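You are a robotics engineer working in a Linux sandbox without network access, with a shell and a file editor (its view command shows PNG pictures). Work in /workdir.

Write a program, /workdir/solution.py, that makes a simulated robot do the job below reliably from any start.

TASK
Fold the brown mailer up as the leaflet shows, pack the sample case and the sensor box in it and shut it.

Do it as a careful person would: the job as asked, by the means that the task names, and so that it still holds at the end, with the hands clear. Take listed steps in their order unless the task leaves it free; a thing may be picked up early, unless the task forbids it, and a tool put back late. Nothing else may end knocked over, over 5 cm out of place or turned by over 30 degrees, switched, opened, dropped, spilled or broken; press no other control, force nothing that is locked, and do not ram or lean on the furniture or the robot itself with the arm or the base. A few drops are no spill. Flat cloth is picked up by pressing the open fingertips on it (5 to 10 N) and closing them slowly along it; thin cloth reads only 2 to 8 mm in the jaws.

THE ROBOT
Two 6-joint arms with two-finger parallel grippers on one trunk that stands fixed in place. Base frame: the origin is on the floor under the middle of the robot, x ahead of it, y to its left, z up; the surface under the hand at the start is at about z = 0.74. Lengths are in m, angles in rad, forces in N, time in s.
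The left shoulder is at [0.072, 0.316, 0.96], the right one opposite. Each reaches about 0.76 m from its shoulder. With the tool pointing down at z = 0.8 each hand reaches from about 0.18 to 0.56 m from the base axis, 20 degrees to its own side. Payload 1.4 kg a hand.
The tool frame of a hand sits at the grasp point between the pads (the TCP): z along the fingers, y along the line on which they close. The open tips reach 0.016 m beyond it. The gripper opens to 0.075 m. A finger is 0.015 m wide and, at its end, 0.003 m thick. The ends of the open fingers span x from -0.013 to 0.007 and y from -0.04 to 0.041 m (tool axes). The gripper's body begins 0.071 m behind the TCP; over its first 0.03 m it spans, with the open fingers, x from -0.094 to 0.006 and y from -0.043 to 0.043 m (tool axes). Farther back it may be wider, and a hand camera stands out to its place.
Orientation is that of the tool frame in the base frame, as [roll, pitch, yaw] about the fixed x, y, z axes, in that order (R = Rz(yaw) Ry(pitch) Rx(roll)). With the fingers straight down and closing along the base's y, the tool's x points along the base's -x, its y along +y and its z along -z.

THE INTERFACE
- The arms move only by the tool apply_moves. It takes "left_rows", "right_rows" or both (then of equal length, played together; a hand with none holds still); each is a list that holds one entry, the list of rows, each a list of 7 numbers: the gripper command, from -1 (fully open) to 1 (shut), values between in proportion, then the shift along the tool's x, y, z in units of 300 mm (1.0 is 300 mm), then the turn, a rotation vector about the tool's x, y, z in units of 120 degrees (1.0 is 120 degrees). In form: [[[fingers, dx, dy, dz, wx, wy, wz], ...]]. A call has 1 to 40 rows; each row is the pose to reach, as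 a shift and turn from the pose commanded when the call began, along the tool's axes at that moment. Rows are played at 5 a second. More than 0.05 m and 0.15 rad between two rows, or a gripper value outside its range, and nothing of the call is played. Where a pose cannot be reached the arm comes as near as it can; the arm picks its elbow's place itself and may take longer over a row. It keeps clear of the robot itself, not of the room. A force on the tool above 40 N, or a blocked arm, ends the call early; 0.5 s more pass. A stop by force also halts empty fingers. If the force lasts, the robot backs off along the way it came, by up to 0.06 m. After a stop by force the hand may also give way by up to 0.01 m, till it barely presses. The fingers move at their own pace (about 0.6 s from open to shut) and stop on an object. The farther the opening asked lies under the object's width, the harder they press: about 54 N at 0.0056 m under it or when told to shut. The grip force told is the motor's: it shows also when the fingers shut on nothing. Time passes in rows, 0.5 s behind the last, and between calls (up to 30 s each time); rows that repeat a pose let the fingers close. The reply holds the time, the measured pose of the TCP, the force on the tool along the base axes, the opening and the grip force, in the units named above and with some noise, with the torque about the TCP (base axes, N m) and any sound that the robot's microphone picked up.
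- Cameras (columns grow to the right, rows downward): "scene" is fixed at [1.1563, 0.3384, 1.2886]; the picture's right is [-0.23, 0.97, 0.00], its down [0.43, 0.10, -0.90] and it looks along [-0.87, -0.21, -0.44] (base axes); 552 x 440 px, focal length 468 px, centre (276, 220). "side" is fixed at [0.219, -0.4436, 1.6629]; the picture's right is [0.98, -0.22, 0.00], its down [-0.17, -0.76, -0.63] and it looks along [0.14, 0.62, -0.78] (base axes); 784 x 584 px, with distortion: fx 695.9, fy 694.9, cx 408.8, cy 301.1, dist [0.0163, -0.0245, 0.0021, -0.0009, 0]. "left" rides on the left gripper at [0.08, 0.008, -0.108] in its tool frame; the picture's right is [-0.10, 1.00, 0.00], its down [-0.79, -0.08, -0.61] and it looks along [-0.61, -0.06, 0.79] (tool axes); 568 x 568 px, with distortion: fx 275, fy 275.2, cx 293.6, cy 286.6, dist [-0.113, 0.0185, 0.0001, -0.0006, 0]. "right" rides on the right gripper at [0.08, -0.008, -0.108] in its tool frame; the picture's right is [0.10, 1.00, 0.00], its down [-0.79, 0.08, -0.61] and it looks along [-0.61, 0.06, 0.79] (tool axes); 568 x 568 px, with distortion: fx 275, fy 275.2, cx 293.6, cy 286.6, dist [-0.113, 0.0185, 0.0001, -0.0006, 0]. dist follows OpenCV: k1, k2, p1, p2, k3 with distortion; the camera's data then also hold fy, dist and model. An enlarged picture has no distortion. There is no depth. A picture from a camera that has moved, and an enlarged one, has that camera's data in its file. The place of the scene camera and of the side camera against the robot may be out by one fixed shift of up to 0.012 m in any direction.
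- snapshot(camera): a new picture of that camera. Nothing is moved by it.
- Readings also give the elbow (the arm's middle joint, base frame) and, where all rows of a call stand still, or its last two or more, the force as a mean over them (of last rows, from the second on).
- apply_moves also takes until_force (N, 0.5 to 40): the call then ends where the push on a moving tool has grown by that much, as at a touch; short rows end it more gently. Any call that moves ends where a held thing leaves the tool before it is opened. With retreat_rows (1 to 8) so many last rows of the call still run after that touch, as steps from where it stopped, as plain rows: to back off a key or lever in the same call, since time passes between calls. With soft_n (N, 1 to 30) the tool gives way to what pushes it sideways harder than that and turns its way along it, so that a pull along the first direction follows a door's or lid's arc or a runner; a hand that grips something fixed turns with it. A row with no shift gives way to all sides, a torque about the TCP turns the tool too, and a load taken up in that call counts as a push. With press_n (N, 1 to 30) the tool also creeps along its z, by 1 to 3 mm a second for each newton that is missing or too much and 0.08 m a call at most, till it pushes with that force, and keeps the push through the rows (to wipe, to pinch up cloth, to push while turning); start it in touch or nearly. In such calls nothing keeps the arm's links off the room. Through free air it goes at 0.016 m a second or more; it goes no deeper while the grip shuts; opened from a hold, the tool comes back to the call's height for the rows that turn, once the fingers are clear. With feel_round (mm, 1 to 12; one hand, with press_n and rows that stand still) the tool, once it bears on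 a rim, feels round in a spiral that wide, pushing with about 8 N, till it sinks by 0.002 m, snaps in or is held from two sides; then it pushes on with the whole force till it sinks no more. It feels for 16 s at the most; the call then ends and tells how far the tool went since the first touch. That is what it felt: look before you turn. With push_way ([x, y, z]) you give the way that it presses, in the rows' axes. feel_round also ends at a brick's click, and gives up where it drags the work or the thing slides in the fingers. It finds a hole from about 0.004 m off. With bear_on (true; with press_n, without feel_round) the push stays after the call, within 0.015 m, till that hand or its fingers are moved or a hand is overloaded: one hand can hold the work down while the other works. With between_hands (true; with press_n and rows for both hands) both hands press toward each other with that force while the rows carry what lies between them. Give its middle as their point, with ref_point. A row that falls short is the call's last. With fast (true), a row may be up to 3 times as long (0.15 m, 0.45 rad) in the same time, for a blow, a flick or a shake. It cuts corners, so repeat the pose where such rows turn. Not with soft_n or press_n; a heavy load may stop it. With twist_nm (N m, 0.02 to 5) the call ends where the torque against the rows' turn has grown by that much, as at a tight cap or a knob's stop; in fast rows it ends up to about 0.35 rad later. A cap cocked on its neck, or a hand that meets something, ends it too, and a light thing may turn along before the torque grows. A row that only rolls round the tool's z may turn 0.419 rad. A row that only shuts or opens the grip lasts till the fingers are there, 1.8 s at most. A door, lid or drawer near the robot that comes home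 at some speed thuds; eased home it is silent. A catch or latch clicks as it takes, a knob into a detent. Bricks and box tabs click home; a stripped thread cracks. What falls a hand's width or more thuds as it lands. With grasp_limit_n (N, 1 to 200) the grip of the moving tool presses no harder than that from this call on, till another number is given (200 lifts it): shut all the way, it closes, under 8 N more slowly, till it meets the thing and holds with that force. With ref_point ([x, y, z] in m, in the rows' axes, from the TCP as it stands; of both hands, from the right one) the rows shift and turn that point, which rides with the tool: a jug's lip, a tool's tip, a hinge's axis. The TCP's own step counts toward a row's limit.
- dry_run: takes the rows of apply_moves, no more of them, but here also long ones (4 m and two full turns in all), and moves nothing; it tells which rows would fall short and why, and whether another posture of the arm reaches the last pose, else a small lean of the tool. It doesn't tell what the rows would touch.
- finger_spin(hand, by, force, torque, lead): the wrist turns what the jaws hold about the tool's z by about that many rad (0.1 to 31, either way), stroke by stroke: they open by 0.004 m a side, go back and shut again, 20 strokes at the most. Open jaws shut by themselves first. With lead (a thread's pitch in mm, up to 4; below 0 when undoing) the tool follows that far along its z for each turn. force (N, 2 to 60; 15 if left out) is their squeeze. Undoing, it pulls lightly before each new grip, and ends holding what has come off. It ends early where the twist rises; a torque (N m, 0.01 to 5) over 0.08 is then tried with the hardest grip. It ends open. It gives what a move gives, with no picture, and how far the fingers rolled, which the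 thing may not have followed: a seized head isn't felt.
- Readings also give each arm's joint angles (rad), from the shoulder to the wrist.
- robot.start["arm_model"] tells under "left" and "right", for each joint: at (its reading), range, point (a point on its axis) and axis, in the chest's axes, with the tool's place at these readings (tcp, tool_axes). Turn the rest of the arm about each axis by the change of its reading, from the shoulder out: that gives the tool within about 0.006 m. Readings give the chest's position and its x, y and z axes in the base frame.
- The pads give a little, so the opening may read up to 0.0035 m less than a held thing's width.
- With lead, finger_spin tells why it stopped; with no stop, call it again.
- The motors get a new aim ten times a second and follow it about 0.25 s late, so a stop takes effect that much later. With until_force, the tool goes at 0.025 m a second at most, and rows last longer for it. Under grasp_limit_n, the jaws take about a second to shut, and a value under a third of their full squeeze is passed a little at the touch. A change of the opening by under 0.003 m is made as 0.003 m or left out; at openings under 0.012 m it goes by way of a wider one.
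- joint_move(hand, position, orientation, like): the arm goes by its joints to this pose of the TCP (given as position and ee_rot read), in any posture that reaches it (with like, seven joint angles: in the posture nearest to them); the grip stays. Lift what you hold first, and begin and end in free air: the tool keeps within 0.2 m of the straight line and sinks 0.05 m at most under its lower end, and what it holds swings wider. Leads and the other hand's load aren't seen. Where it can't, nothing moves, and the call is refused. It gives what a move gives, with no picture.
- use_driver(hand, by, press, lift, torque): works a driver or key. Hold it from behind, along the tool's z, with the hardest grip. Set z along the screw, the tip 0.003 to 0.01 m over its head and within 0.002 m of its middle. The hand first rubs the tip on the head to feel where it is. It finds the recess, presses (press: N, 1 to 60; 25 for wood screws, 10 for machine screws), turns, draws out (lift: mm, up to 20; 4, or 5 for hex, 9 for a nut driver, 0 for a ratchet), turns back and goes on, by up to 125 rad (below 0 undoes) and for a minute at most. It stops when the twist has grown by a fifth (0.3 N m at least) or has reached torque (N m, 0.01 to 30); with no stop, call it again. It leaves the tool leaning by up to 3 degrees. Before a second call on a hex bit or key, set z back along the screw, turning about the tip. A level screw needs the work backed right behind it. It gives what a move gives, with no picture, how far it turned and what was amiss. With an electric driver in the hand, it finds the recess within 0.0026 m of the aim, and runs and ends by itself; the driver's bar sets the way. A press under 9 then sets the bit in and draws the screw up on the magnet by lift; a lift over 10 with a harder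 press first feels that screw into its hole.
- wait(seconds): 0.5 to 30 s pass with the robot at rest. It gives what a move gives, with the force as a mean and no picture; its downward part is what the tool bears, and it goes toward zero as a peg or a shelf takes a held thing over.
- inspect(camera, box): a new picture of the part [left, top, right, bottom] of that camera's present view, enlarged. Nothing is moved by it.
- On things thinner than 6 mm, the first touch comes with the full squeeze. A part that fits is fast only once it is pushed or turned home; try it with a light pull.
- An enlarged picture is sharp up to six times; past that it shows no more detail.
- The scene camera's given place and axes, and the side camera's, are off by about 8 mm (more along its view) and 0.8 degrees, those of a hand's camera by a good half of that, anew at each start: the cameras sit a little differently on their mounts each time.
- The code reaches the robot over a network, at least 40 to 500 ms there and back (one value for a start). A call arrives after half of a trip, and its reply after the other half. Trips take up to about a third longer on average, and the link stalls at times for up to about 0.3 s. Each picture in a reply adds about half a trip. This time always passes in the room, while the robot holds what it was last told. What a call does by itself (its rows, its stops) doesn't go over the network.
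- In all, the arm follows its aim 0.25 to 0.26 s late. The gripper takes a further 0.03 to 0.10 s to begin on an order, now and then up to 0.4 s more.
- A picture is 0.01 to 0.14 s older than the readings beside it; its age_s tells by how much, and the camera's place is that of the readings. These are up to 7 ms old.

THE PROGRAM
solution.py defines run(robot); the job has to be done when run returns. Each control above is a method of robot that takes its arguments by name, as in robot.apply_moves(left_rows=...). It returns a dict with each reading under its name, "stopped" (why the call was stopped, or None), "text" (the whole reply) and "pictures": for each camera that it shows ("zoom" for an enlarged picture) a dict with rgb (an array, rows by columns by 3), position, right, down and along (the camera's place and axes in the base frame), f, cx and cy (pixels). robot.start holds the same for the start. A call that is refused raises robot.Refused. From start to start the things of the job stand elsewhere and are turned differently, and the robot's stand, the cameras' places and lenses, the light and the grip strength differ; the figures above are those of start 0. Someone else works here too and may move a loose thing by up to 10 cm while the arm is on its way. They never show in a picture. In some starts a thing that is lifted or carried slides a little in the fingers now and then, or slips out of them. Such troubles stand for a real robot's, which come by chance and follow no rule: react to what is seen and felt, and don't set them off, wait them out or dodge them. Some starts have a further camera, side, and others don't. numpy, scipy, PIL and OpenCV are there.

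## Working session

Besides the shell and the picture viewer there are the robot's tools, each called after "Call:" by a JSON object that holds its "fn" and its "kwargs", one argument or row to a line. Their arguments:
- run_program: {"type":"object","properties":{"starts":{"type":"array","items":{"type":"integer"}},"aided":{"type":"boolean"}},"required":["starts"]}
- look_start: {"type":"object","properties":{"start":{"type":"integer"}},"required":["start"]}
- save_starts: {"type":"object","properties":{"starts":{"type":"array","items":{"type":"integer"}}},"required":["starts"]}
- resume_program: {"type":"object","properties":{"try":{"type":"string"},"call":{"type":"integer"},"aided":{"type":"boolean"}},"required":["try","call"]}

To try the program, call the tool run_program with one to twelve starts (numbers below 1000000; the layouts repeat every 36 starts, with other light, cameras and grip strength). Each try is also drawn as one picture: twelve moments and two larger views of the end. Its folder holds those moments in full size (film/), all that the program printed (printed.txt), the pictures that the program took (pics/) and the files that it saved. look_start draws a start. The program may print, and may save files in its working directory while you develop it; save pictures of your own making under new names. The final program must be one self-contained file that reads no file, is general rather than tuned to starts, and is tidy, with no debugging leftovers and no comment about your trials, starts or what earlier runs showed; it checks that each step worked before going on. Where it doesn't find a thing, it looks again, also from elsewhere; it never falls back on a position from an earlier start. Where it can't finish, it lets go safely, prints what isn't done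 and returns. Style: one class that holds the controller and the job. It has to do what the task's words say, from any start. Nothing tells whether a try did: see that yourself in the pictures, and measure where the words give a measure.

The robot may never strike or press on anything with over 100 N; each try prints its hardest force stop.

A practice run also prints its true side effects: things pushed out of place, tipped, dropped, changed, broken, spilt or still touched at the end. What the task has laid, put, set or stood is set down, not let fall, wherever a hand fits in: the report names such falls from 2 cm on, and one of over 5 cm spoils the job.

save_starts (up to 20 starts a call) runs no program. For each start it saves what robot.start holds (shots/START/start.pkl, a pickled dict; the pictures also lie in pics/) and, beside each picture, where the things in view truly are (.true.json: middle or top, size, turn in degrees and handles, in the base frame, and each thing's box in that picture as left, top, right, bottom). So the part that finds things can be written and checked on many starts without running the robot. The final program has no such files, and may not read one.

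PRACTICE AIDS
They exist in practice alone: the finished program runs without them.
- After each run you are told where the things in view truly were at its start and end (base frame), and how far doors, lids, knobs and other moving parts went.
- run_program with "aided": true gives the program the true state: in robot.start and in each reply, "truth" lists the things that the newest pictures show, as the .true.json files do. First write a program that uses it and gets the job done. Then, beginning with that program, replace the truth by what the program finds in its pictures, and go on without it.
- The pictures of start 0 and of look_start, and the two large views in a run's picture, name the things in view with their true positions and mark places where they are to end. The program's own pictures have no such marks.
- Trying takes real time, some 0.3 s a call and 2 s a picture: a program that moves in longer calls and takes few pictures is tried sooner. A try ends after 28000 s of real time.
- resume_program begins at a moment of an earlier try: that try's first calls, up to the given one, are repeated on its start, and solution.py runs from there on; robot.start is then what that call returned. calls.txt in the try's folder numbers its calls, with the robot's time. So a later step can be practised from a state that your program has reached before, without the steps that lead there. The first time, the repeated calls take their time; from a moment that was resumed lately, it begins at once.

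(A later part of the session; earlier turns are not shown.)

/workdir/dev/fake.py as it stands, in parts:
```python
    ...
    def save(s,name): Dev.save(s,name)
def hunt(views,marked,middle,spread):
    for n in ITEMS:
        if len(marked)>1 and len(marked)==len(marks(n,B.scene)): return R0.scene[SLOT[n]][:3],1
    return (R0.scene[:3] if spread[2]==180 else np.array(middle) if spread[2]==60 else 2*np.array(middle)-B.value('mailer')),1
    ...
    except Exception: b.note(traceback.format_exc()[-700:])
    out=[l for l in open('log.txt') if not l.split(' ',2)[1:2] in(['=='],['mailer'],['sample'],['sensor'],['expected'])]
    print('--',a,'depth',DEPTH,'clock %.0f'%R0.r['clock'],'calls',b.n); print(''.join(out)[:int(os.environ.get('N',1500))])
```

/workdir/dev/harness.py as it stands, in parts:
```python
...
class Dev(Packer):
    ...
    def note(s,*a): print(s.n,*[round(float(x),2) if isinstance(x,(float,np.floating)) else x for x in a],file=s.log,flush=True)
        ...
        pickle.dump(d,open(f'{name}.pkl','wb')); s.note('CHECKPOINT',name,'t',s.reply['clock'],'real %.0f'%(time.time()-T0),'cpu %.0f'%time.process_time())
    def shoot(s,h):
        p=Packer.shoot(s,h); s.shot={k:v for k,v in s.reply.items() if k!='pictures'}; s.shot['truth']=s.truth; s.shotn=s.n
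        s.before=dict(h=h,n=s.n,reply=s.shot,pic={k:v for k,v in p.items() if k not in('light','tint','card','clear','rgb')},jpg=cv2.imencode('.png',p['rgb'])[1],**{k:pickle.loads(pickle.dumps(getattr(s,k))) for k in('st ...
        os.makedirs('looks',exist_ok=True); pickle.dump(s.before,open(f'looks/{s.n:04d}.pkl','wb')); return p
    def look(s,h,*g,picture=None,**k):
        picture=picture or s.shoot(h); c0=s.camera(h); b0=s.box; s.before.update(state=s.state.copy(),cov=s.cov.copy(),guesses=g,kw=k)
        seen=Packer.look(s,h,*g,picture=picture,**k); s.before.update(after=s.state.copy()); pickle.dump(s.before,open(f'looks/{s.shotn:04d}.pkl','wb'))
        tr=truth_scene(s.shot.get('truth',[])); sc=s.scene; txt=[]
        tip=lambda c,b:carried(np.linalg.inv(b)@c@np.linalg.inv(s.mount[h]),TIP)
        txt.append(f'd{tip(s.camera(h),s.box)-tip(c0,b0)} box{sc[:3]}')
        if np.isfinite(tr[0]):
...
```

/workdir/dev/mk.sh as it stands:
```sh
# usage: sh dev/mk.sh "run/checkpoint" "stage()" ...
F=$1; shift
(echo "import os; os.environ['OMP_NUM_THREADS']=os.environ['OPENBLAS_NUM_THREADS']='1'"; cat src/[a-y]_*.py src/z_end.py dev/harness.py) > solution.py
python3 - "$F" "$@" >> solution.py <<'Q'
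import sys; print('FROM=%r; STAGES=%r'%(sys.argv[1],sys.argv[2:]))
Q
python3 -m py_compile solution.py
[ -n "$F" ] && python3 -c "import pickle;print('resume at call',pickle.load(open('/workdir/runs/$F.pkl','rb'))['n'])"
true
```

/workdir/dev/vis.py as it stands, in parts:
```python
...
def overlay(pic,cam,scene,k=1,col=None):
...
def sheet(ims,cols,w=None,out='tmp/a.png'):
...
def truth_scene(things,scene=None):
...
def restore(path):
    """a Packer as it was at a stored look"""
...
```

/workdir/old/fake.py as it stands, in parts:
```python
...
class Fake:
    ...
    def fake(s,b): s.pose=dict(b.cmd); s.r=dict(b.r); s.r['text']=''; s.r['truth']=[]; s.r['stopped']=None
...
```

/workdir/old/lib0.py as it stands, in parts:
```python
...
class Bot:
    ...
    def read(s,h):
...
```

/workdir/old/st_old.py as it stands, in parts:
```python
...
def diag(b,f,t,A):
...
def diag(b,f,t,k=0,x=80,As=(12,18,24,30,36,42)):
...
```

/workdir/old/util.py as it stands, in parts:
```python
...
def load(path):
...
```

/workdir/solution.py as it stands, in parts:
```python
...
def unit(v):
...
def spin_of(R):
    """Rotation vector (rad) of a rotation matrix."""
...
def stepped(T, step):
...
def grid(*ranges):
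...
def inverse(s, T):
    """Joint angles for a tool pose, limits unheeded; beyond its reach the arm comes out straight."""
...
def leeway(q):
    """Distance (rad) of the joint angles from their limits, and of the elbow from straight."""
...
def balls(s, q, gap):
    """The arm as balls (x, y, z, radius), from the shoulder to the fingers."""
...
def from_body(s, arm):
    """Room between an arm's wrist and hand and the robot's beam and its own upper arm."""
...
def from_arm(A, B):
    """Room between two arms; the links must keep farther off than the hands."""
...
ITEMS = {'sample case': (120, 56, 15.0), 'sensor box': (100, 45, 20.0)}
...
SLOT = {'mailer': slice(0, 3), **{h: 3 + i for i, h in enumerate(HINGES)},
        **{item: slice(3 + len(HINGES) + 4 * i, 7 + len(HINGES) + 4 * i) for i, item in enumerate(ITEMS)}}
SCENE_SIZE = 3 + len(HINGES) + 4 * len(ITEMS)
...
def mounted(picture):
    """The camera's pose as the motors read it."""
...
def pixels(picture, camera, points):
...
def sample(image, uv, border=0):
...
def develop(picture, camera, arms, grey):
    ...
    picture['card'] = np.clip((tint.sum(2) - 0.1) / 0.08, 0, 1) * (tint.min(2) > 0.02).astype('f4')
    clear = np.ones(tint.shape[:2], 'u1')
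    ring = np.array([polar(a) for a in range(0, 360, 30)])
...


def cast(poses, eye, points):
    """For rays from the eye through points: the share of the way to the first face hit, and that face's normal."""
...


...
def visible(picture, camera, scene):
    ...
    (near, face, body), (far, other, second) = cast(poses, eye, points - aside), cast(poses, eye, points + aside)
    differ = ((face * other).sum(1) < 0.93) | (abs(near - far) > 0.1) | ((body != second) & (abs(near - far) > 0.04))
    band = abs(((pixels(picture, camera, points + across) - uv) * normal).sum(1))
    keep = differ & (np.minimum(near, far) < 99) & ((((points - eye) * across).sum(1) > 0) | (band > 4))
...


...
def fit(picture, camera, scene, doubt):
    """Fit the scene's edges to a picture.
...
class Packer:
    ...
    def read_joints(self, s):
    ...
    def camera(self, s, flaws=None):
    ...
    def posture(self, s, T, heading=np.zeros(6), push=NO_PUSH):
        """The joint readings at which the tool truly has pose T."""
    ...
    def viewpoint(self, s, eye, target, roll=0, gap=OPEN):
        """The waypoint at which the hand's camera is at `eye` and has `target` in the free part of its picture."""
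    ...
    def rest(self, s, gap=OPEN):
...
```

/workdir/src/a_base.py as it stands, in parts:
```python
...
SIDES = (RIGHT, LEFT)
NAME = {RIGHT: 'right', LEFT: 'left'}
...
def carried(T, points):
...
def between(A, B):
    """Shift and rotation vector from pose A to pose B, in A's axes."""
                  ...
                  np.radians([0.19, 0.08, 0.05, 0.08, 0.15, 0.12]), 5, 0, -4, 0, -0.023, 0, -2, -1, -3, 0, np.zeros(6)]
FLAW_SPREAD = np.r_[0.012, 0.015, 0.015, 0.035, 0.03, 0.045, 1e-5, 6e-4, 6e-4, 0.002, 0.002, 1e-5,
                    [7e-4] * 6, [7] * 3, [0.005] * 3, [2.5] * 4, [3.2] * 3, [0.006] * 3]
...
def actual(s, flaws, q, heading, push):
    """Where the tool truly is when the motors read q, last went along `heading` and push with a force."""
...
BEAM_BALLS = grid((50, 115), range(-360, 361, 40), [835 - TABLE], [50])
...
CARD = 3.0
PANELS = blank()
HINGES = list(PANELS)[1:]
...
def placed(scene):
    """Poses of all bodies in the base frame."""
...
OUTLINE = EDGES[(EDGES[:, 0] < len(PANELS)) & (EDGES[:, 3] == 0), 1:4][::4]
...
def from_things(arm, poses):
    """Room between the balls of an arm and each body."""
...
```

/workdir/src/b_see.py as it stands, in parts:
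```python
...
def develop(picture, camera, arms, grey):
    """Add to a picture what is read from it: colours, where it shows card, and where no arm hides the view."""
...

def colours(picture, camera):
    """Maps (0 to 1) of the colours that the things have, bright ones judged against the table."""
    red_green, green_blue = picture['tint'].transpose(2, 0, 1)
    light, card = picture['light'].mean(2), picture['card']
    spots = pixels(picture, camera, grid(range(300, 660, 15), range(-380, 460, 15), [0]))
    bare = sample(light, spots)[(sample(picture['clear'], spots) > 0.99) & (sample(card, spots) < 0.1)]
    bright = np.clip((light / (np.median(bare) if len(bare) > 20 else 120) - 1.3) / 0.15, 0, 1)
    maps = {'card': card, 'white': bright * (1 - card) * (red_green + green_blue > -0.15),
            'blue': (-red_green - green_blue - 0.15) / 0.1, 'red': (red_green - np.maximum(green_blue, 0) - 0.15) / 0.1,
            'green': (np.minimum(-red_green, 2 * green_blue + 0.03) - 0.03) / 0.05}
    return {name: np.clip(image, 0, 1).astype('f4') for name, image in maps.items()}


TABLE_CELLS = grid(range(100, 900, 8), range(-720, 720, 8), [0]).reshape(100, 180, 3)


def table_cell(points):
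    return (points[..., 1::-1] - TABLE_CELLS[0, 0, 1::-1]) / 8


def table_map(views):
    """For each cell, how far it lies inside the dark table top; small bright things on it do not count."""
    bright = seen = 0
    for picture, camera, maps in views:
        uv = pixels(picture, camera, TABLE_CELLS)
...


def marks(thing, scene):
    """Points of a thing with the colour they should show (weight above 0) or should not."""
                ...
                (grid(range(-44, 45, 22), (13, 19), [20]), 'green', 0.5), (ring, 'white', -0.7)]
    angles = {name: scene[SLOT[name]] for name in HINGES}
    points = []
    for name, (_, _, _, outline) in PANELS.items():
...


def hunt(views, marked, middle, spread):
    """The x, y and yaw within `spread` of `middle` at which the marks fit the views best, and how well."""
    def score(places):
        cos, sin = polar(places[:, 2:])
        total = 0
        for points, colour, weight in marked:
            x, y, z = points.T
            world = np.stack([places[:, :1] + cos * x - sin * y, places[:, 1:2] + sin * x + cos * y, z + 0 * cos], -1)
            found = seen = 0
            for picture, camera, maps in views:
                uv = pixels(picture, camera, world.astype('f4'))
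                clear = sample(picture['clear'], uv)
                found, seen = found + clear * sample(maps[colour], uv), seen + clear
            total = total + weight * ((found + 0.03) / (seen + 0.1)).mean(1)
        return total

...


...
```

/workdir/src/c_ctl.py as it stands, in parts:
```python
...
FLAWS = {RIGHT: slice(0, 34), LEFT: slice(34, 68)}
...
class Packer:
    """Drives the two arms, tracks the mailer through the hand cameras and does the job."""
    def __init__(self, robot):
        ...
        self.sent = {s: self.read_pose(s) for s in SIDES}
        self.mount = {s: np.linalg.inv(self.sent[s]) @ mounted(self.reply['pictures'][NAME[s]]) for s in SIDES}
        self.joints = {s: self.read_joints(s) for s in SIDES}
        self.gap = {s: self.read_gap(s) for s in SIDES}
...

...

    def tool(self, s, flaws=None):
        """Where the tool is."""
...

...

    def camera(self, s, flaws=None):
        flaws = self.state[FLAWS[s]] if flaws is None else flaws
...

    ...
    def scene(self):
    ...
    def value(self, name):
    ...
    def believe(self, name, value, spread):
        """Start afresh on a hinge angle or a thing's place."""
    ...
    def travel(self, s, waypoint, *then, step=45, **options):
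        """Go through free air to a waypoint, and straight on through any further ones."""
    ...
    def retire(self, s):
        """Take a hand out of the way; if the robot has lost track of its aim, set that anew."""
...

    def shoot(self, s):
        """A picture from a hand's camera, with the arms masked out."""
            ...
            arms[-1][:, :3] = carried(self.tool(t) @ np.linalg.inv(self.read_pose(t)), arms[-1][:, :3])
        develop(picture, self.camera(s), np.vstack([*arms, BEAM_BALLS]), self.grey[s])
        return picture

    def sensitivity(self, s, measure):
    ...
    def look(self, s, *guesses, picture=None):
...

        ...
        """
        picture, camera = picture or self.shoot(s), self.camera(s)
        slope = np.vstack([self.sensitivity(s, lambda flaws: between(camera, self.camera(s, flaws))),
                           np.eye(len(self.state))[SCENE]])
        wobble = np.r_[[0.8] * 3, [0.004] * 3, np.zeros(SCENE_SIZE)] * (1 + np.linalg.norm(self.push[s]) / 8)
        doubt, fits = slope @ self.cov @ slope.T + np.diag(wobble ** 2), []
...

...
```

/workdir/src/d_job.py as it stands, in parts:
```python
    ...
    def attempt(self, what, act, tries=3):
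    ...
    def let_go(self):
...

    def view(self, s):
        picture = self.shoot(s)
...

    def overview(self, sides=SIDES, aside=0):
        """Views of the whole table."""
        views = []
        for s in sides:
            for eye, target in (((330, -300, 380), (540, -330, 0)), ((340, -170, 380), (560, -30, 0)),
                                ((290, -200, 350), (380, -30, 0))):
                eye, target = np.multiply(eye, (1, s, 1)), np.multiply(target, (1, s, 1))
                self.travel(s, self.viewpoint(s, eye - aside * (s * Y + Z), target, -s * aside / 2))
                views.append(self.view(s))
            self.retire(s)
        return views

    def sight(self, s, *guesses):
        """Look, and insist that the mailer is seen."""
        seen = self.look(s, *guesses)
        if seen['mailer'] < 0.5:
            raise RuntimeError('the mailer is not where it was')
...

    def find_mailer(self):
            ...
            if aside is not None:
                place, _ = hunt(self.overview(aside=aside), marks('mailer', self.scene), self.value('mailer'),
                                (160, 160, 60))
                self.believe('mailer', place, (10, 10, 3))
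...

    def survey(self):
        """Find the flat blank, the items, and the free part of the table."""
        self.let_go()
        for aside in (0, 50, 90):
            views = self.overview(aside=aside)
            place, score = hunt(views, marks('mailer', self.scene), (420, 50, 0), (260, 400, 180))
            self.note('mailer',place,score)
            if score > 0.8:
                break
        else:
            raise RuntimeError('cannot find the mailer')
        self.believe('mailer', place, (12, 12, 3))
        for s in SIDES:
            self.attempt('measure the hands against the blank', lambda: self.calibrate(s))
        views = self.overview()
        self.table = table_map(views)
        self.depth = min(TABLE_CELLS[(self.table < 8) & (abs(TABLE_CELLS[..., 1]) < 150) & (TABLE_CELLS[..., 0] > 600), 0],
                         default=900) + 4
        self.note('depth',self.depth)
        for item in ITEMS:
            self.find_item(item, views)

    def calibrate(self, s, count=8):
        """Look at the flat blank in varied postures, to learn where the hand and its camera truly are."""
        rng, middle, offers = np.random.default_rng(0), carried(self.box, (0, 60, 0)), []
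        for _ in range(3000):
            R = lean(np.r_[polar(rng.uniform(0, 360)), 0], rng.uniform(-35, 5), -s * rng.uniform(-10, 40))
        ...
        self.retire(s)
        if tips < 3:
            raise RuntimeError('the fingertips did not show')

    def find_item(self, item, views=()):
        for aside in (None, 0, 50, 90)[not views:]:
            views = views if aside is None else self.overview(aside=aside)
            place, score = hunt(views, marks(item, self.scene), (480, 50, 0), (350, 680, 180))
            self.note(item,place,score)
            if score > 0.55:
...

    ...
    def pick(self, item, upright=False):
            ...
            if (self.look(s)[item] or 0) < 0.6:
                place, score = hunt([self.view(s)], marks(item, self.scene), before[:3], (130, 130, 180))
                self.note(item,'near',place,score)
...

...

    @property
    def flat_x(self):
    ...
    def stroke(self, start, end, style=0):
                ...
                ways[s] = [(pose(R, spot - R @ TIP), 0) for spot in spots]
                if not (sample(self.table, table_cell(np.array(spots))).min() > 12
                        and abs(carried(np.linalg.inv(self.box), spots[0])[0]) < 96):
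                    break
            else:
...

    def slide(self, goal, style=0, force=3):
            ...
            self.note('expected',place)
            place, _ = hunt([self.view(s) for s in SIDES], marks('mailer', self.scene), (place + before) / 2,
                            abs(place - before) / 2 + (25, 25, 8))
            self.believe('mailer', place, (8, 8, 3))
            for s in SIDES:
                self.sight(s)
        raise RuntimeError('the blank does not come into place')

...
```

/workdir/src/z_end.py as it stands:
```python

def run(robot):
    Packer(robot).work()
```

View /workdir/tmp/a.png

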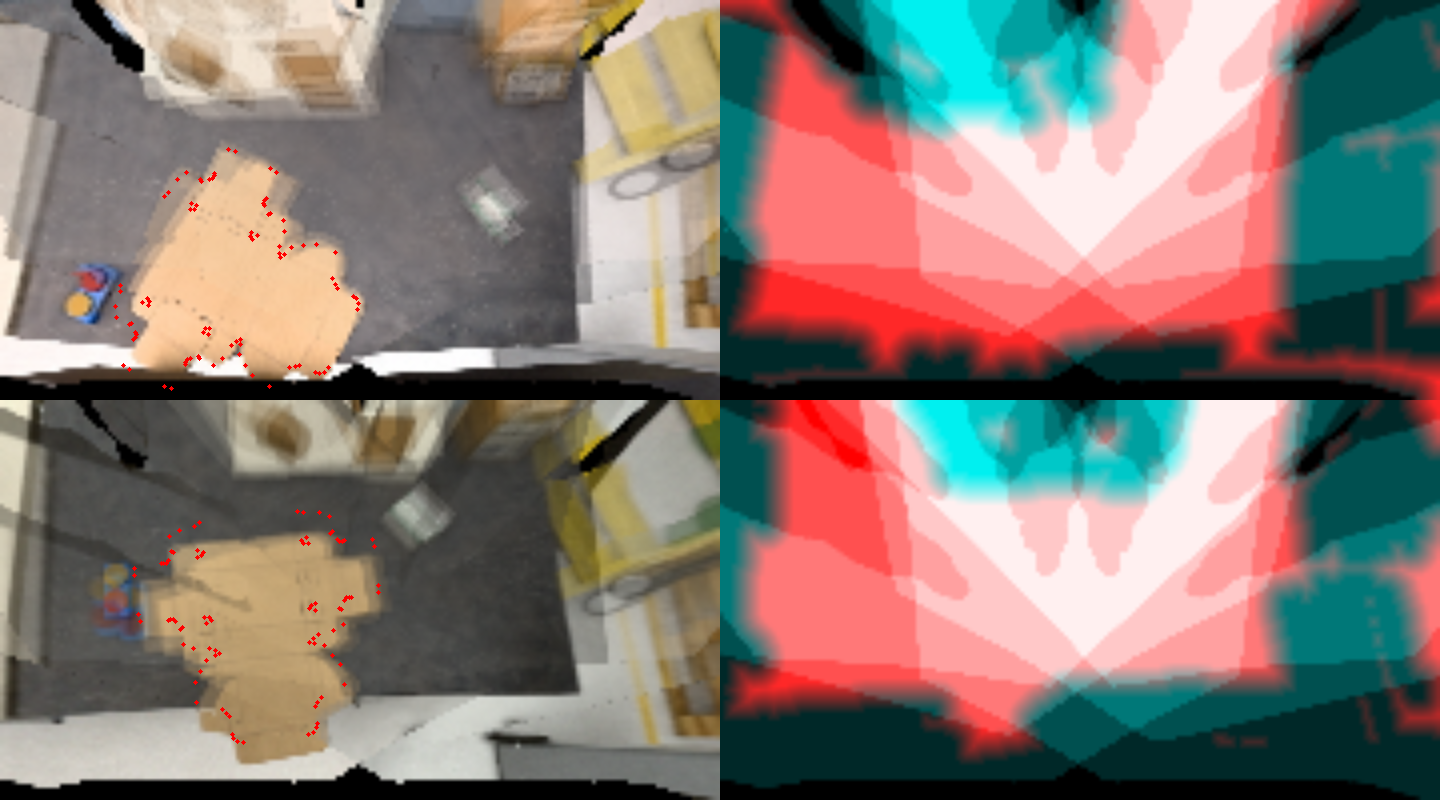

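```bash
cd /workdir; cat > tmp/v.py <<'E'
exec(open('/workdir/solution.py').read().split('# ================= dev')[0]); exec(open('dev/vis.py').read())
LAY=pickle.load(open('tmp/layouts.pkl','rb')); ims=[]
for n in (23,8):
  tr=truth_scene(LAY[n].values(),np.zeros(SCENE_SIZE))
  for f in sorted(glob.glob(f'runs/061_start{n}/looks/*'))[:12]:
    b,h,p=restore(f); c=b.camera(h); c0=mounted(p); best=None
    for k in range(4):
      D=np.diag(np.r_[[10]*3,[0.05]*3,[0.01]*SCENE_SIZE]**2)
      sc,ch,_,sh,q=fit(p,c,tr,D); c=stepped(c,ch[:6])
    d=lambda a:np.r_[c[:3,3]-a[:3,3],np.degrees(spin_of(c[:3,:3]@a[:3,:3].T))].round(1)
    print(n,h,'%.0f %.2f'%(sc,sh@q/sh.sum()),'vs model',d(b.camera(h)),'vs read',d(c0), 'lag',np.degrees(inverse(h,b.sent[h])-b.read_joints(h)).round(1))
E
python3 tmp/v.py
```

```text
23 1 15 0.95 vs model [  4.2 -12.8  -2.6   0.3  -2.5   3.6] vs read [  2.4 -12.9  -2.4   0.6  -1.5   3.8] lag [ 0.1  0.9 -0.8  0.7  1.   0.7]
23 1 44 0.95 vs model [ 1.1  2.3  4.2  0.8 -3.5  3.1] vs read [-2.4  0.9  3.8 -0.6 -2.6  3.3] lag [-0.3  0.3 -0.3 -1.  -0.8  0.3]
23 1 74 0.77 vs model [ 1.2 -0.5 -0.5  1.7 -3.9  3.6] vs read [-0.3 -0.1 -0.   0.5 -3.   3.3] lag [-0.6 -1.   0.6 -0.6 -1.  -1.1]
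23 -1 44 0.98 vs model [ 1.3 16.  -4.6 -1.   0.7 -3.8] vs read [-0.7 17.6 -4.3 -1.3  1.8 -3.9] lag [ 0.6  1.  -1.3  1.   1.2  0.9]
23 -1 46 0.97 vs model [ 8.3 14.3 -1.1 -0.3  0.7 -3.7] vs read [ 5.6 16.9 -1.5  0.9  1.6 -3.8] lag [-0.   0.7 -0.4  0.1 -0.7  0.5]
23 -1 46 0.96 vs model [ 5.9 12.5 -3.  -1.3  0.2 -3.6] vs read [ 4.9 13.5 -2.7 -0.2  1.1 -3.6] lag [-0.2 -1.2  0.8 -0.7 -0.9 -0.7]
23 1 16 0.93 vs model [ -5.  -12.1  -2.8  -1.9  -3.6   2.9] vs read [-6.3 -9.8 -2.4 -0.9 -2.5  3.4] lag [-0.4 -1.5 -0.9 -0.9  0.6  0.8]
23 1 56 0.97 vs model [-2.8 -6.2 -1.6 -0.3 -4.9  3.1] vs read [-4.8 -6.3 -0.6 -0.8 -3.9  3.1] lag [-0.   1.1  0.3 -0.8 -1.1  0.8]
23 1 56 0.64 vs model [-8.3 -5.4 -4.7  0.5 -5.4  2.9] vs read [-7.1 -3.8 -2.7  0.1 -4.7  2.7] lag [-0.4  1.1  1.   0.6 -1.4 -0.9]
23 -1 40 1.00 vs model [-0.6  0.7 -4.1  0.7 -0.2 -2.9] vs read [-2.4 -1.2 -4.2 -0.3  1.  -3.4] lag [-0.4 -1.2 -0.8 -0.7  0.7  0.9]
23 -1 45 0.98 vs model [-2.8  7.8 -7.6 -0.2 -1.4 -2.9] vs read [-4.6  9.3 -7.4  0.2 -0.3 -2.8] lag [ 0.3  1.  -0.  -0.9 -0.8  0.6]
23 -1 37 0.96 vs model [-2.1  7.8 -4.8 -1.3 -1.3 -2.3] vs read [-1.5  6.7 -3.4 -1.  -0.4 -2.3] lag [-0.1  1.2  0.6  0.  -1.  -0.4]
8 1 23 0.88 vs model [16.2 12.6  0.6 -0.7 -2.8 -3.4] vs read [13.8 11.7  0.9 -0.4 -2.  -3.3] lag [ 0.4  1.  -0.9  0.8  1.   0.5]
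8 1 57 0.87 vs model [ 5.3 22.6  1.5  1.3 -2.3 -4.1] vs read [ 2.1 19.5  1.6  0.  -1.4 -4.1] lag [ 0.   1.5 -1.6 -0.6 -0.8  0.5]
8 1 46 0.69 vs model [ 5.6 19.7  2.9 -0.4 -1.7 -3.6] vs read [ 3.5 19.6  3.3 -1.5 -0.7 -3.5] lag [-0.5 -1.1  0.6 -0.8 -0.8 -0.7]
8 -1 57 0.83 vs model [-14.4   5.3  -5.5   0.5  -5.9   0. ] vs read [-16.7   6.5  -4.8   0.2  -5.   -0.1] lag [ 0.3  1.1 -0.8  0.8  1.3  0.7]
8 -1 47 0.97 vs model [-6.6  8.8 -3.7 -3.1 -5.3 -0.2] vs read [-9.6 10.8 -4.2 -1.7 -4.4 -0.4] lag [-0.1  1.2 -1.3 -0.8 -1.   0.6]
8 -1 38 0.92 vs model [-10.8   6.1  -7.6  -2.2  -5.8  -0.5] vs read [-12.5   6.5  -7.2  -1.1  -4.9  -0.5] lag [-0.2 -1.2  1.  -1.1 -0.9 -0.4]
8 1 17 0.85 vs model [13.4  4.8  6.2 -2.3 -1.4 -4.1] vs read [11.2  6.9  6.  -1.3 -0.3 -3.6] lag [-0.3 -1.2 -1.2 -0.9  0.9  0.8]
8 1 48 0.85 vs model [14.9 11.   5.3 -0.3 -0.7 -3.6] vs read [12.  10.   6.2 -0.7  0.4 -3.6] lag [ 0.1  1.   0.2 -0.5 -0.9  0.4]
8 1 45 0.57 vs model [ 9.2 12.2 -0.7 -1.9 -0.2 -2.8] vs read [ 9.5 13.4  0.9 -2.3  0.6 -2.8] lag [-0.4  1.1  0.6  0.8 -1.1 -0.7]
8 -1 43 0.77 vs model [-13.8   6.5  -0.7   2.9  -4.7  -0.2] vs read [-16.1   4.6  -1.    1.9  -3.6  -0.6] lag [-0.2 -1.2 -1.2 -0.8  0.9  1.2]
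8 -1 49 0.94 vs model [-13.6   7.3  -7.   -0.3  -6.   -0.5] vs read [-16.2   8.   -6.6   0.1  -4.9  -0.5] lag [ 0.1  0.8  0.7 -1.5 -1.   0.8]
8 -1 41 0.86 vs model [-19.8   6.5 -10.5   0.5  -5.9  -0.6] vs read [-19.5   5.   -9.    0.8  -5.4  -0.6] lag [-0.4  1.2  0.5  1.  -1.1 -0.9]
```

```bash
cd /workdir; cat > tmp/v.py <<'E'
exec(open('/workdir/solution.py').read().split('# ================= dev')[0]); exec(open('dev/vis.py').read())
LAY=pickle.load(open('tmp/layouts.pkl','rb'))
T=np.array([truth_scene(LAY[n].values(),np.zeros(SCENE_SIZE)) for n in LAY])
for it in ITEMS: print(it,sorted([tuple(int(v) for v in t) for t in T[:,SLOT[it]][:,:2]]))
b,h,p=restore(sorted(glob.glob('runs/061_start23/looks/*'))[0])
G=grid(range(170,780,20),range(-680,281,20),[0]); C=[]
for ex,ey,ez,tx,ty,roll in grid((270,330),(200,300,400),(330,380),(380,470,560),(-100,50,200,350,500),(-40,0,40)):
    eye=np.array([ex,-ey,ez]); W,_=b.viewpoint(1,eye,(tx,-ty,0),roll); q=b.posture(1,W); A=balls(1,q,75)
    if leeway(q)<0.15 or from_body(1,A)<60 or from_arm(A,balls(-1,b.posture(-1,b.rest(-1)[0]),75))<40: continue
    cam=W@b.mount[1]; ok=sample(p['clear'],pixels(p,cam,G))>0.99; d=G-eye; ok=ok*np.clip((ez/np.linalg.norm(d,axis=1)-0.4)/0.3,0,1)
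    C.append(((ex,ey,ez,tx,ty,roll),ok))
M=np.array([c[1] for c in C]); print(len(C))
for K in (3,4):
  sel=list(range(K))
  for it in range(4):
    for k in range(K):
        o=np.max([M[j] for i,j in enumerate(sel) if i!=k],0); sel[k]=int(np.maximum(M,o).mean(1).argmax())
  o=M[sel].max(0); print(K,o.mean(),(o<0.2).mean(),[tuple(int(v) for v in C[j][0]) for j in sel]); 
  if K==4: print('\n'.join(''.join(str(min(9,int(v*10))) for v in r[::-1]) for r in o.reshape(-1,49)[::-2]))
E
python3 tmp/v.py
```

```text
sample case [(237, 484), (237, 508), (253, 493), (261, 427), (289, 573), (341, 342), (352, 318), (374, 407), (388, 290), (402, 397), (415, 515), (436, 375), (442, 403), (454, 472), (464, 479), (467, 326), (482, 516), (484, 337), (486, 523), (491, 400), (510, 386), (529, 268), (529, 374), (531, 441), (532, 398), (540, 487), (541, 420), (545, 278), (545, 495), (559, 329), (571, 337), (576, 309), (583, 426), (610, 527), (614, 409), (650, 413)]
sensor box [(269, -270), (283, -339), (295, -271), (305, -309), (312, -451), (314, -233), (321, -290), (329, -409), (362, -110), (374, -322), (375, -350), (382, -423), (397, -258), (397, -151), (411, -365), (428, -388), (429, -358), (437, -248), (441, -214), (458, -275), (461, -361), (478, -228), (484, -300), (484, -257), (485, -89), (486, -326), (513, -152), (537, -270), (548, -183), (582, -263), (594, -283), (606, -156), (612, -170), (624, -143), (630, -147), (704, -140)]
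313
3 0.9270938453144243 0.015141540487162607 [(330, 400, 380, 470, 500, -40), (270, 300, 380, 380, 350, 40), (330, 200, 380, 470, -100, 40)]
4 0.9392613330154957 0.0026333113890717576 [(330, 400, 380, 470, 500, -40), (330, 200, 380, 470, 50, 40), (270, 200, 330, 380, 350, 40), (330, 200, 380, 470, 50, -40)]
3344445556666777778888888888888888888888877744433
3444555666777788889999999999999999999999988854777
4455566677888899999999999999999999999999999998888
5556667788899999999999999999999999999999999999998
5566778889999999999999999999999999999999999999999
5667788999999999999999999999999999999999999999999
6677889999999999999999999999999999999999999999999
6778899999999999999999999999999999999999999999999
6788999999999999999999999999999999999999999999999
7788999999999999999999999999999999999999999999999
7788999999999999999999999999999999999999999999999
7789999999999999999999999999999999999999999999999
7788999999999999999999999999999999999999999999999
7788999999999999999999999999999999999999999999999
6788999999999999999999999999999999999999999999999
6778899999999999999999999999999999990009999999999
```

```bash
cd /workdir; python3 - <<'E'
def sub(p,*pairs):
    t=open(p).read()
    for a,b in zip(pairs[::2],pairs[1::2]):
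        assert t.count(a)==1,(p,a,t.count(a)); t=t.replace(a,b)
    open(p,'w').write(t)
def cut(p,a,b,new):
    t=open(p).read(); i=t.index(a); j=t.index(b,i) if b else len(t); open(p,'w').write(t[:i]+new+t[j:])
open('dev/ed.py','w').write('''def sub(p,*pairs):
    t=open(p).read()
    for a,b in zip(pairs[::2],pairs[1::2]):
        assert t.count(a)==1,(p,a,t.count(a)); t=t.replace(a,b)
    open(p,'w').write(t)
def cut(p,a,b,new):
    t=open(p).read(); i=t.index(a); j=t.index(b,i) if b else len(t); open(p,'w').write(t[:i]+new+t[j:])
A,B,C,D,E,F,G=('/workdir/src/'+n+'.py' for n in('a_base','b_see','c_ctl','d_job','e_fold','f_pack','g_shut'))
''')
A,B,C,D='src/a_base.py','src/b_see.py','src/c_ctl.py','src/d_job.py'
sub(A,"0.015, 0.015, 0.035, 0.03, 0.045,","0.015, 0.015, 0.045, 0.04, 0.05,")
cut(B,'def colours','TABLE_CELLS =','''def colours(picture, camera):
    """Add maps (0 to 1) of the colours that the items have, bright ones judged against the table."""
    red_green, green_blue = picture['tint'].transpose(2, 0, 1)
    light, card = picture['light'].mean(2), picture['card']
    spots = pixels(picture, camera, grid(range(300, 660, 15), range(-380, 460, 15), [0]))
    bare = sample(light, spots)[(sample(picture['clear'], spots) > 0.99) & (sample(card, spots) < 0.1)]
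    bright = np.clip((light / (np.median(bare) if len(bare) > 20 else 120) - 1.3) / 0.15, 0, 1)
    maps = {'white': bright * (1 - card) * (red_green + green_blue > -0.15),
            'blue': (-red_green - green_blue - 0.15) / 0.1, 'red': (red_green - np.maximum(green_blue, 0) - 0.15) / 0.1,
            'green': (np.minimum(-red_green, 2 * green_blue + 0.03) - 0.03) / 0.05}
    picture.update({name: np.clip(image, 0, 1).astype('f4') for name, image in maps.items()})


def shade(views, colour, points):
    """How much of a colour the views show at the points, and how many views show each."""
    found = seen = 0
    for picture, camera in views:
        uv = pixels(picture, camera, points)
        clear = sample(picture['clear'], uv)
        found, seen = found + clear * sample(picture[colour], uv), seen + clear
    return found, seen


''')
cut(B,'def table_map','def marks','''def table_map(views, blank_pose):
    """For each cell, how far it lies inside the free table top; the blank and small things do not count."""
    (white, seen), (card, _) = (shade(views, colour, TABLE_CELLS) for colour in ('white', 'card'))
    covered = np.zeros(seen.shape, 'u1')
    cv2.fillConvexPoly(covered, cv2.convexHull(np.rint(table_cell(carried(blank_pose, OUTLINE))).astype('i4')), 1)
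    card = card * (1 - cv2.dilate(covered, np.ones((9, 9), 'u1')))
    beyond = cv2.morphologyEx((white + card > 0.4 * seen - 0.01).astype('u1'), cv2.MORPH_CLOSE, np.ones((3, 3), 'u1'))
    _, labels, stats, _ = cv2.connectedComponentsWithStats(beyond)
    beyond &= stats[labels, cv2.CC_STAT_AREA] > 220
    return 8 * cv2.distanceTransform(1 - beyond, cv2.DIST_L2, 5)


''')
sub(B,'''    angles = {name: scene[SLOT[name]] for name in HINGES}
''','''    if thing == 'blank':
        points = grid(range(-270, 271, 36), range(-160, 360, 36), [CARD / 2])
        off = np.array([from_things(np.r_[point, 0][None], placed(0 * scene))[:len(PANELS)].min() for point in points])
        return [(points[off <= 0], 'card', 1), (points[(off > 15) & (off < 60)], 'card', -1)]
    angles = {name: scene[SLOT[name]] for name in HINGES}
''','''            found = seen = 0
            for picture, camera, maps in views:
                uv = pixels(picture, camera, world.astype('f4'))
                clear = sample(picture['clear'], uv)
                found, seen = found + clear * sample(maps[colour], uv), seen + clear
''','''            found, seen = shade(views, colour, world.astype('f4'))
''','def hunt(views, marked, middle, spread):','def hunt(views, marked, middle, spread, table=None):',
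'''        total = 0
''','''        total = 0 if table is None else np.minimum(sample(table, table_cell(places[:, :2])) / 20 - 1, 0)
''')
cut(C,'    def tool(self','    def aim','''    def stance(self, s):
        """An arm's joint readings, the way that they last went, and the hand's push."""
        q = self.read_joints(s)
        return q, np.tanh((inverse(s, self.sent[s]) - q) / 0.004), self.push[s]

    def tool(self, s):
        """Where the tool is."""
        return actual(s, self.state[FLAWS[s]], *self.stance(s))

''')
cut(C,'    def camera(self','    @property','''    def camera(self, picture, flaws=None):
        """Where the camera was when it took a picture."""
        s = picture['hand']
        flaws = self.state[FLAWS[s]] if flaws is None else flaws
        return actual(s, flaws, *picture['stance']) @ stepped(self.mount[s], flaws[28:])

''')
sub(C,"['pictures'][NAME[s]])\n        if s not in self.grey","['pictures'][NAME[s]], hand=s, stance=self.stance(s))\n        if s not in self.grey",
"""        develop(picture, self.camera(s), np.vstack([*arms, BEAM_BALLS]), self.grey[s])
        return picture
""","""        develop(picture, self.camera(picture), np.vstack([*arms, BEAM_BALLS]), self.grey[s])
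        colours(picture, self.camera(picture))
        return picture

    def views(self, pictures):
        return [(picture, self.camera(picture)) for picture in pictures]
""","picture, camera = picture or self.shoot(s), self.camera(s)\n","picture = picture or self.shoot(s)\n        camera = self.camera(picture)\n",
"between(camera, self.camera(s, flaws))","between(camera, self.camera(picture, flaws))","np.linalg.norm(self.push[s]) / 8)","np.linalg.norm(picture['stance'][2]) / 8)")
cut(D,'    def view(self','    def sight','''    def overview(self, sides=SIDES, aside=0):
        """Pictures of the whole table."""
        pictures = []
        for s in sides:
            for eye, target, roll in (((330, -400, 380), (470, -500, 0), -40), ((270, -300, 380), (380, -350, 0), 40),
                                      ((330, -200, 380), (470, 100, 0), 40), ((330, -200, 380), (470, -50, 0), -40)):
                eye, target = np.multiply(eye, (1, s, 1)), np.multiply(target, (1, s, 1))
                self.travel(s, self.viewpoint(s, eye - aside * (X / 2 + Z), target, s * roll))
                pictures.append(self.shoot(s))
            self.retire(s)
        return pictures

    def search(self, thing, pictures, middle, spread):
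        return hunt(self.views(pictures), marks(thing, self.scene), middle, spread, self.table if thing in ITEMS else None)

''')
sub(D,'''hunt(self.overview(aside=aside), marks('mailer', self.scene), self.value('mailer'),
                                (160, 160, 60))''',"self.search('mailer', self.overview(aside=aside), self.value('mailer'), (160, 160, 60))")
cut(D,'    def survey','    def calibrate','''    def survey(self):
        """Find the flat blank, the items, and the free part of the table."""
        self.let_go()
        pictures = [picture for s in SIDES for picture in self.find_blank(s)]
        self.table = table_map(self.views(pictures), self.box)
        x, y, _ = TABLE_CELLS.transpose(2, 0, 1)
        self.depth = min(x[(self.table < 8) & (abs(y) < 150) & (x > 600)], default=900) + 4
        self.note('depth',self.depth)
        for item in ITEMS:
            self.find_item(item, pictures)

    def find_blank(self, s):
        """Find the flat blank with a hand whose flaws are not known yet, and learn them roughly."""
        for aside in (0, 40, 80):
            pictures, state, cov = self.overview([s], aside), self.state.copy(), self.cov.copy()
            place, score = self.search('blank', pictures, (420, 50, 0), (260, 400, 180))
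            self.note('blank',place,score)
            self.believe('mailer', place, (30, 30, 5))
            pictures.sort(key=lambda picture: -shade(self.views([picture]), 'card', carried(self.box, OUTLINE))[1].sum())
            if min([self.look(s, picture=picture)['mailer'] for picture in pictures][:2]) > 0.6:
                self.attempt('measure the hands against the blank', lambda: self.calibrate(s, 3))
                return pictures
            self.state, self.cov = state, cov
        raise RuntimeError('cannot find the mailer')

''')
sub(D,"def calibrate(self, s, count=8)","def calibrate(self, s, count)","if tips < 3:","if tips < 2:",
'''    def find_item(self, item, views=()):
        for aside in (None, 0, 50, 90)[not views:]:
            views = views if aside is None else self.overview(aside=aside)
            place, score = hunt(views, marks(item, self.scene), (480, 50, 0), (350, 680, 180))
''','''    def find_item(self, item, pictures=()):
        for aside in (None, 0, 40, 80)[not pictures:]:
            pictures = pictures if aside is None else self.overview(aside=aside)
            place, score = self.search(item, pictures, (480, 50, 0), (350, 680, 180))
''',"hunt([self.view(s)], marks(item, self.scene), before[:3], (130, 130, 180))","self.search(item, [self.shoot(s)], before[:3], (130, 130, 180))",
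'''            place, _ = hunt([self.view(s) for s in SIDES], marks('mailer', self.scene), (place + before) / 2,
                            abs(place - before) / 2 + (25, 25, 8))
            self.believe('mailer', place, (8, 8, 3))
            for s in SIDES:
                self.sight(s)
''','''            pictures = [self.shoot(s) for s in SIDES]
            place, _ = self.search('blank', pictures, (place + before) / 2, abs(place - before) / 2 + (25, 25, 8))
            self.believe('mailer', place, (10, 10, 3))
            for s, picture in zip(SIDES, pictures):
                self.sight(s, picture=picture)
''','''    def sight(self, s, *guesses):''','''    def sight(self, s, *guesses, picture=None):''',"seen = self.look(s, *guesses)","seen = self.look(s, *guesses, picture=picture)",
'''                if not (sample(self.table, table_cell(np.array(spots))).min() > 12
                        and abs(carried(np.linalg.inv(self.box), spots[0])[0]) < 96):
''','''                if abs(carried(np.linalg.inv(self.box), spots[0])[0]) > 96:
''')
H='dev/harness.py'
cut(H,'    def shoot','        tr=truth_scene(s.shot','''    def shoot(s,h):
        p=Packer.shoot(s,h); p['dev']=d=dict(h=h,n=s.n,reply=dict({k:v for k,v in s.reply.items() if k!='pictures'},truth=s.truth),pic={k:v for k,v in p.items() if k not in('light','tint','card','clear','rgb','white','red','blue','green','hand','stance')},jpg=cv2.imencode('.png',p['rgb'])[1],**{k:pickle.loads(pickle.dumps(getattr(s,k))) for k in('state','cov','sent','push','grey','joints','gap','heading','mount')})
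        os.makedirs('looks',exist_ok=True); pickle.dump(d,open(f'looks/{s.n:04d}.pkl','wb')); return p
    def look(s,h,*g,picture=None,**k):
        picture=picture or s.shoot(h); c0=s.camera(picture); b0=s.box; d=picture['dev']; d.update(state=s.state.copy(),cov=s.cov.copy(),guesses=g,kw=k); s.shot=d['reply']
        seen=Packer.look(s,h,*g,picture=picture,**k); d.update(after=s.state.copy()); pickle.dump(d,open(f'looks/{d["n"]:04d}.pkl','wb'))
''')
sub(H,"tip(s.camera(h),s.box)","tip(s.camera(picture),s.box)")
sub('dev/fake.py',"def hunt(views,marked,middle,spread):","def hunt(views,marked,middle,spread,table=None):","if len(marked)>1 and len(marked)==len(marks(n,B.scene)): return","if marked[0][1]==marks(n,B.scene)[0][1]: return","def table_map(views):","def table_map(views,p):","['mailer'],['sample']","['blank'],['sample']")
E
sh dev/mk.sh "" "survey()" "prepare()" "slide((b.flat_x,0,-90))"; N=900 python3 dev/fake.py 23
cat > tmp/v.py <<'E'
exec(open('/workdir/solution.py').read().split('# ================= dev')[0]); exec(open('dev/vis.py').read())
LAY=pickle.load(open('tmp/layouts.pkl','rb')); ims=[]
for n in (23,8):
  tr=truth_scene(LAY[n].values(),np.zeros(SCENE_SIZE)); F=sorted(glob.glob(f'runs/061_start{n}/looks/*'))
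  for k in range(0,18,3):
    P=[]
    for f in F[k:k+3]: b,h,p=restore(f); P.append(p)
    b.cov=np.diag(np.r_[FLAW_SPREAD, FLAW_SPREAD, np.full(SCENE_SIZE, 0.01)] ** 2); b.table=None; t=time.time()
    place,score=b.search('blank',P,(420,50,0),(260,400,180)); t=time.time()-t; b.believe('mailer',place,(30,30,5))
    P.sort(key=lambda picture: -shade(b.views([picture]), 'card', carried(b.box, OUTLINE))[1].sum())
    print(n,h,place-tr[:3],'%.2f t%.1f'%(score,t),[round(float(b.look(h,picture=p)['mailer']),2) for p in P],b.scene[:3]-tr[:3])
E
python3 tmp/v.py
```

```text
-- 23 depth 660 clock 137 calls 61
35 depth 664.0
38 park [ 460. -375.   30.] 66.61 52.5
44 stroke [331.7 262.1 154. ] [374.   0. 212.] 1.0 0.0 12.0 12.0 30.0
47 TIGHT ['right', 'left'] {'body': 9}
48 TIGHT ['right', 'left'] {'body': 9}
53 stroke [374.2   0.1 212.2] [392.   0. 270.] 1.0 0.0 32.0 12.0 0.0

23 1 [-19.21 -35.66  -0.08] 0.73 t0.6 [0.69, 0.98, 0.0] [ 7.81 -5.47 -0.06]
23 -1 [0.33 1.48 1.56] 0.53 t0.4 [0.97, 0.98, 0.98] [-3.58 -6.31  0.  ]
23 1 [10.29 -0.52 -6.98] 0.68 t0.5 [0.51, 0.97, 0.0] [17.06 -0.74 -0.28]
23 -1 [-8.99 -9.1   5.82] 0.59 t0.6 [0.97, 1.0, 0.99] [-5.12 -3.76  0.42]
23 1 [ 5.25 15.1  -6.02] 0.59 t0.7 [0.36, 0.9, 0.0] [15.89  4.36 -1.27]
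23 -1 [-8.34  1.23  1.72] 0.62 t0.4 [0.99, 0.96, 0.99] [-7.98 -3.63  0.55]
8 1 [-43.78  -8.22   2.49] 0.83 t0.5 [0.72, 0.95, 0.91] [-1.61 -6.09  0.13]
8 -1 [-46.5  -14.38  -4.04] 0.68 t0.4 [0.94, 0.92, 0.95] [16.2  -9.92 -0.96]
8 1 [-24.91  15.02  -2.57] 0.75 t0.5 [0.53, 0.94, 0.51] [-0.3  -3.75 -0.3 ]
8 -1 [-32.52 -33.3   -2.98] 0.73 t0.4 [0.88, 0.93, 0.95] [20.39 -8.42 -0.1 ]
8 1 [19.5  55.68 -2.42] 0.59 t0.4 [0.45, 0.0, 0.0] [19.5  55.68 -2.42]
8 -1 [ -1.41 -25.59   0.51] 0.80 t0.4 [0.69, 0.89, 0.94] [21.46 -3.2   0.19]
```

```bash
cd /workdir; cat > tmp/v.py <<'E'
exec(open('/workdir/solution.py').read().split('# ================= dev')[0]); exec(open('dev/vis.py').read())
LAY=pickle.load(open('tmp/layouts.pkl','rb')); ims=[]
for n,k in ((23,12),(8,12)):
    tr=truth_scene(LAY[n].values(),np.zeros(SCENE_SIZE)); F=sorted(glob.glob(f'runs/061_start{n}/looks/*'))
    P=[]
    for f in F[k:k+3]: b,h,p=restore(f); P.append(p)
    b.cov=np.diag(np.r_[FLAW_SPREAD, FLAW_SPREAD, np.full(SCENE_SIZE, 0.01)] ** 2); b.table=None; t=time.time()
    place,score=b.search('blank',P,(420,50,0),(260,400,180)); t=time.time()-t; b.believe('mailer',place,(30,30,5))
    for p in P[1:]: print(b.look(h,picture=p)['mailer']); ims.append(overlay(p,b.camera(p),b.scene)[:380])
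sheet(ims,2)
E
python3 tmp/v.py
```

```text
0.9018300648300884
0.3556806759671957
0.0
0.44846004104376697
```

View /workdir/tmp/a.png

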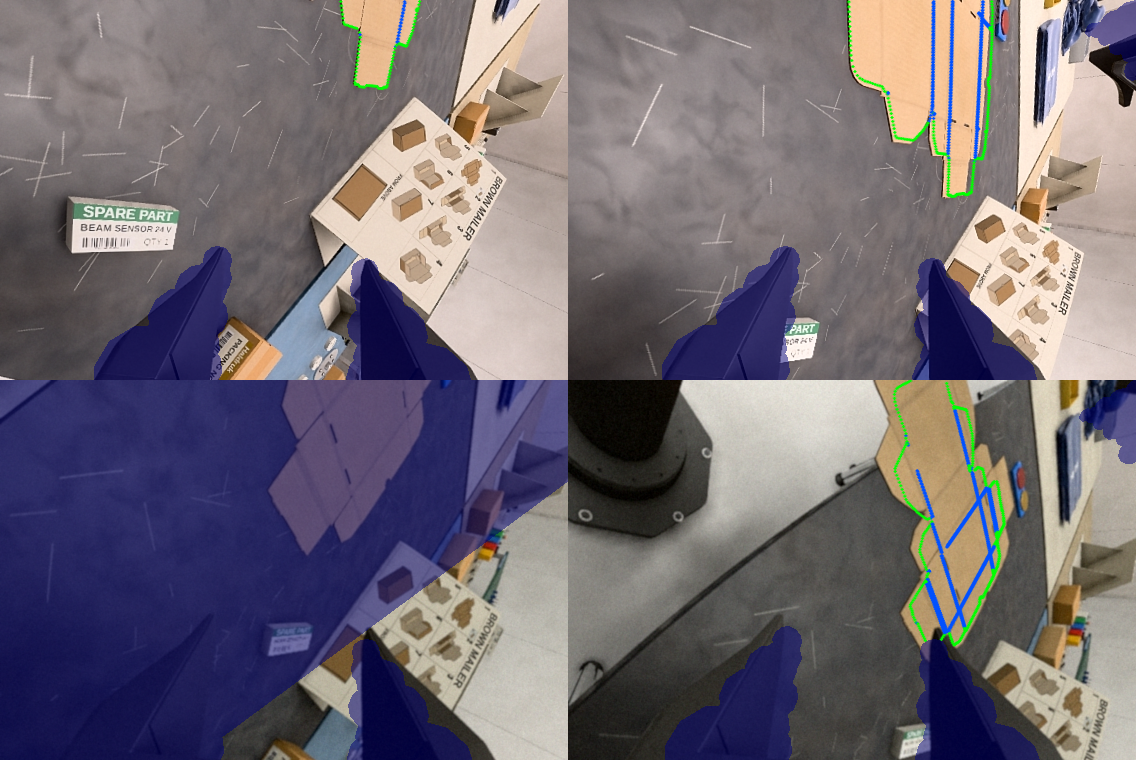

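```bash
cd /workdir; python3 - <<'E'
exec(open('dev/ed.py').read())
cut(B,"    clear = np.ones(tint","def cast",'''    rows, columns = (size // 3 for size in tint.shape[:2])
    lens = np.array([[picture['f'], 0, picture['cx']], [0, picture['fy'], picture['cy']], [0, 0, 1]])
    uv = (grid(range(rows), range(columns))[:, None, ::-1] + 0.5) * tint.shape[0] / rows - 0.5
    xy = cv2.undistortPoints(uv, lens, np.array(picture['dist'], float))[:, 0]
    sights, radii = (arms[:, :3] - camera[:3, 3]) @ camera[:3, :3], arms[:, 3] * 1.1 + 3.5
    tangents = (sights ** 2).sum(1) - radii ** 2
    hidden = unit(np.c_[xy, np.ones(len(xy))]) @ sights[tangents > 0].T > np.sqrt(tangents[tangents > 0])
    picture['clear'] = cv2.resize(1 - hidden.any(1).reshape(rows, columns).astype('f4'), tint.shape[1::-1])


''')
sub(B,"    differ = ((face * other).sum(1) < 0.93) | (abs(near - far) > 0.1) | ((body != second) & (abs(near - far) > 0.04))\n",
"    rise = ((near[:, None] * (points - aside - eye) - far[:, None] * (points + aside - eye)) * face).sum(1)\n    differ = ((face * other).sum(1) < 0.93) | (abs(rise) > 5) | (np.maximum(near, far) == 99)\n")
E
sh dev/mk.sh "" "survey()" "prepare()" "slide((b.flat_x,0,-90))"
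cat > tmp/v.py <<'E'
exec(open('/workdir/solution.py').read().split('# ================= dev')[0]); exec(open('dev/vis.py').read())
LAY=pickle.load(open('tmp/layouts.pkl','rb')); ims=[]
for n in (23,8):
  tr=truth_scene(LAY[n].values(),np.zeros(SCENE_SIZE)); F=sorted(glob.glob(f'runs/061_start{n}/looks/*'))
  for k in range(0,18,3):
    P=[]
    for f in F[k:k+3]: t0=time.time(); b,h,p=restore(f); P.append(p); t0=time.time()-t0
    b.cov=np.diag(np.r_[FLAW_SPREAD, FLAW_SPREAD, np.full(SCENE_SIZE, 0.01)] ** 2); b.table=None; t=time.time()
    place,score=b.search('blank',P,(420,50,0),(260,400,180)); t=time.time()-t; b.believe('mailer',place,(30,30,5))
    P.sort(key=lambda picture: -shade(b.views([picture]), 'card', carried(b.box, OUTLINE))[1].sum())
    print(n,h,place-tr[:3],'%.2f t%.1f %.2f'%(score,t,t0),[round(float(b.look(h,picture=p)['mailer']),2) for p in P],b.scene[:3]-tr[:3],p['clear'].mean().round(2))
E
python3 tmp/v.py
```

```text
23 1 [-19.53 -35.51   0.14] 0.72 t0.5 0.05 [0.91, 0.98, 0.0] [ 9.03 -4.53 -0.05] 0.69
23 -1 [0.94 0.57 1.26] 0.53 t0.5 0.06 [0.96, 0.98, 0.98] [-3.47 -6.42 -0.02] 0.68
23 1 [ 4.08 -2.72 -3.99] 0.68 t0.5 0.05 [0.95, 0.97, 0.0] [15.04 -0.74  0.01] 0.76
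23 -1 [-3.42 -9.21  4.67] 0.59 t0.5 0.05 [0.96, 0.99, 1.0] [-4.77 -3.5   0.31] 0.76
23 1 [ 5.25 15.1  -6.02] 0.59 t0.7 0.06 [0.98, 0.76, 0.0] [12.1   2.05  0.3 ] 0.75
23 -1 [-6.65  2.24  1.35] 0.62 t0.5 0.05 [0.99, 0.98, 0.99] [-7.95 -3.52  0.55] 0.75
8 1 [-43.41  -7.47   2.62] 0.83 t0.5 0.05 [0.94, 0.95, 0.91] [-1.67 -5.53  0.17] 0.69
8 -1 [-46.12 -14.88  -4.02] 0.68 t0.4 0.05 [0.94, 0.92, 0.95] [ 16.27 -10.08  -0.96] 0.68
8 1 [-25.86  16.15  -2.28] 0.75 t0.7 0.05 [0.9, 0.94, 0.49] [-0.61 -3.36 -0.27] 0.76
8 -1 [-31.3  -32.8   -2.93] 0.73 t0.5 0.05 [0.87, 0.93, 0.95] [20.57 -8.36 -0.1 ] 0.75
8 1 [20.98 24.71 -9.22] 0.57 t0.5 0.05 [0.88, 0.96, 0.0] [ 4.34 -4.93 -0.61] 0.75
8 -1 [ -1.41 -25.59   0.51] 0.80 t0.5 0.05 [0.89, 0.88, 0.94] [21.45 -3.29  0.18] 0.75
```

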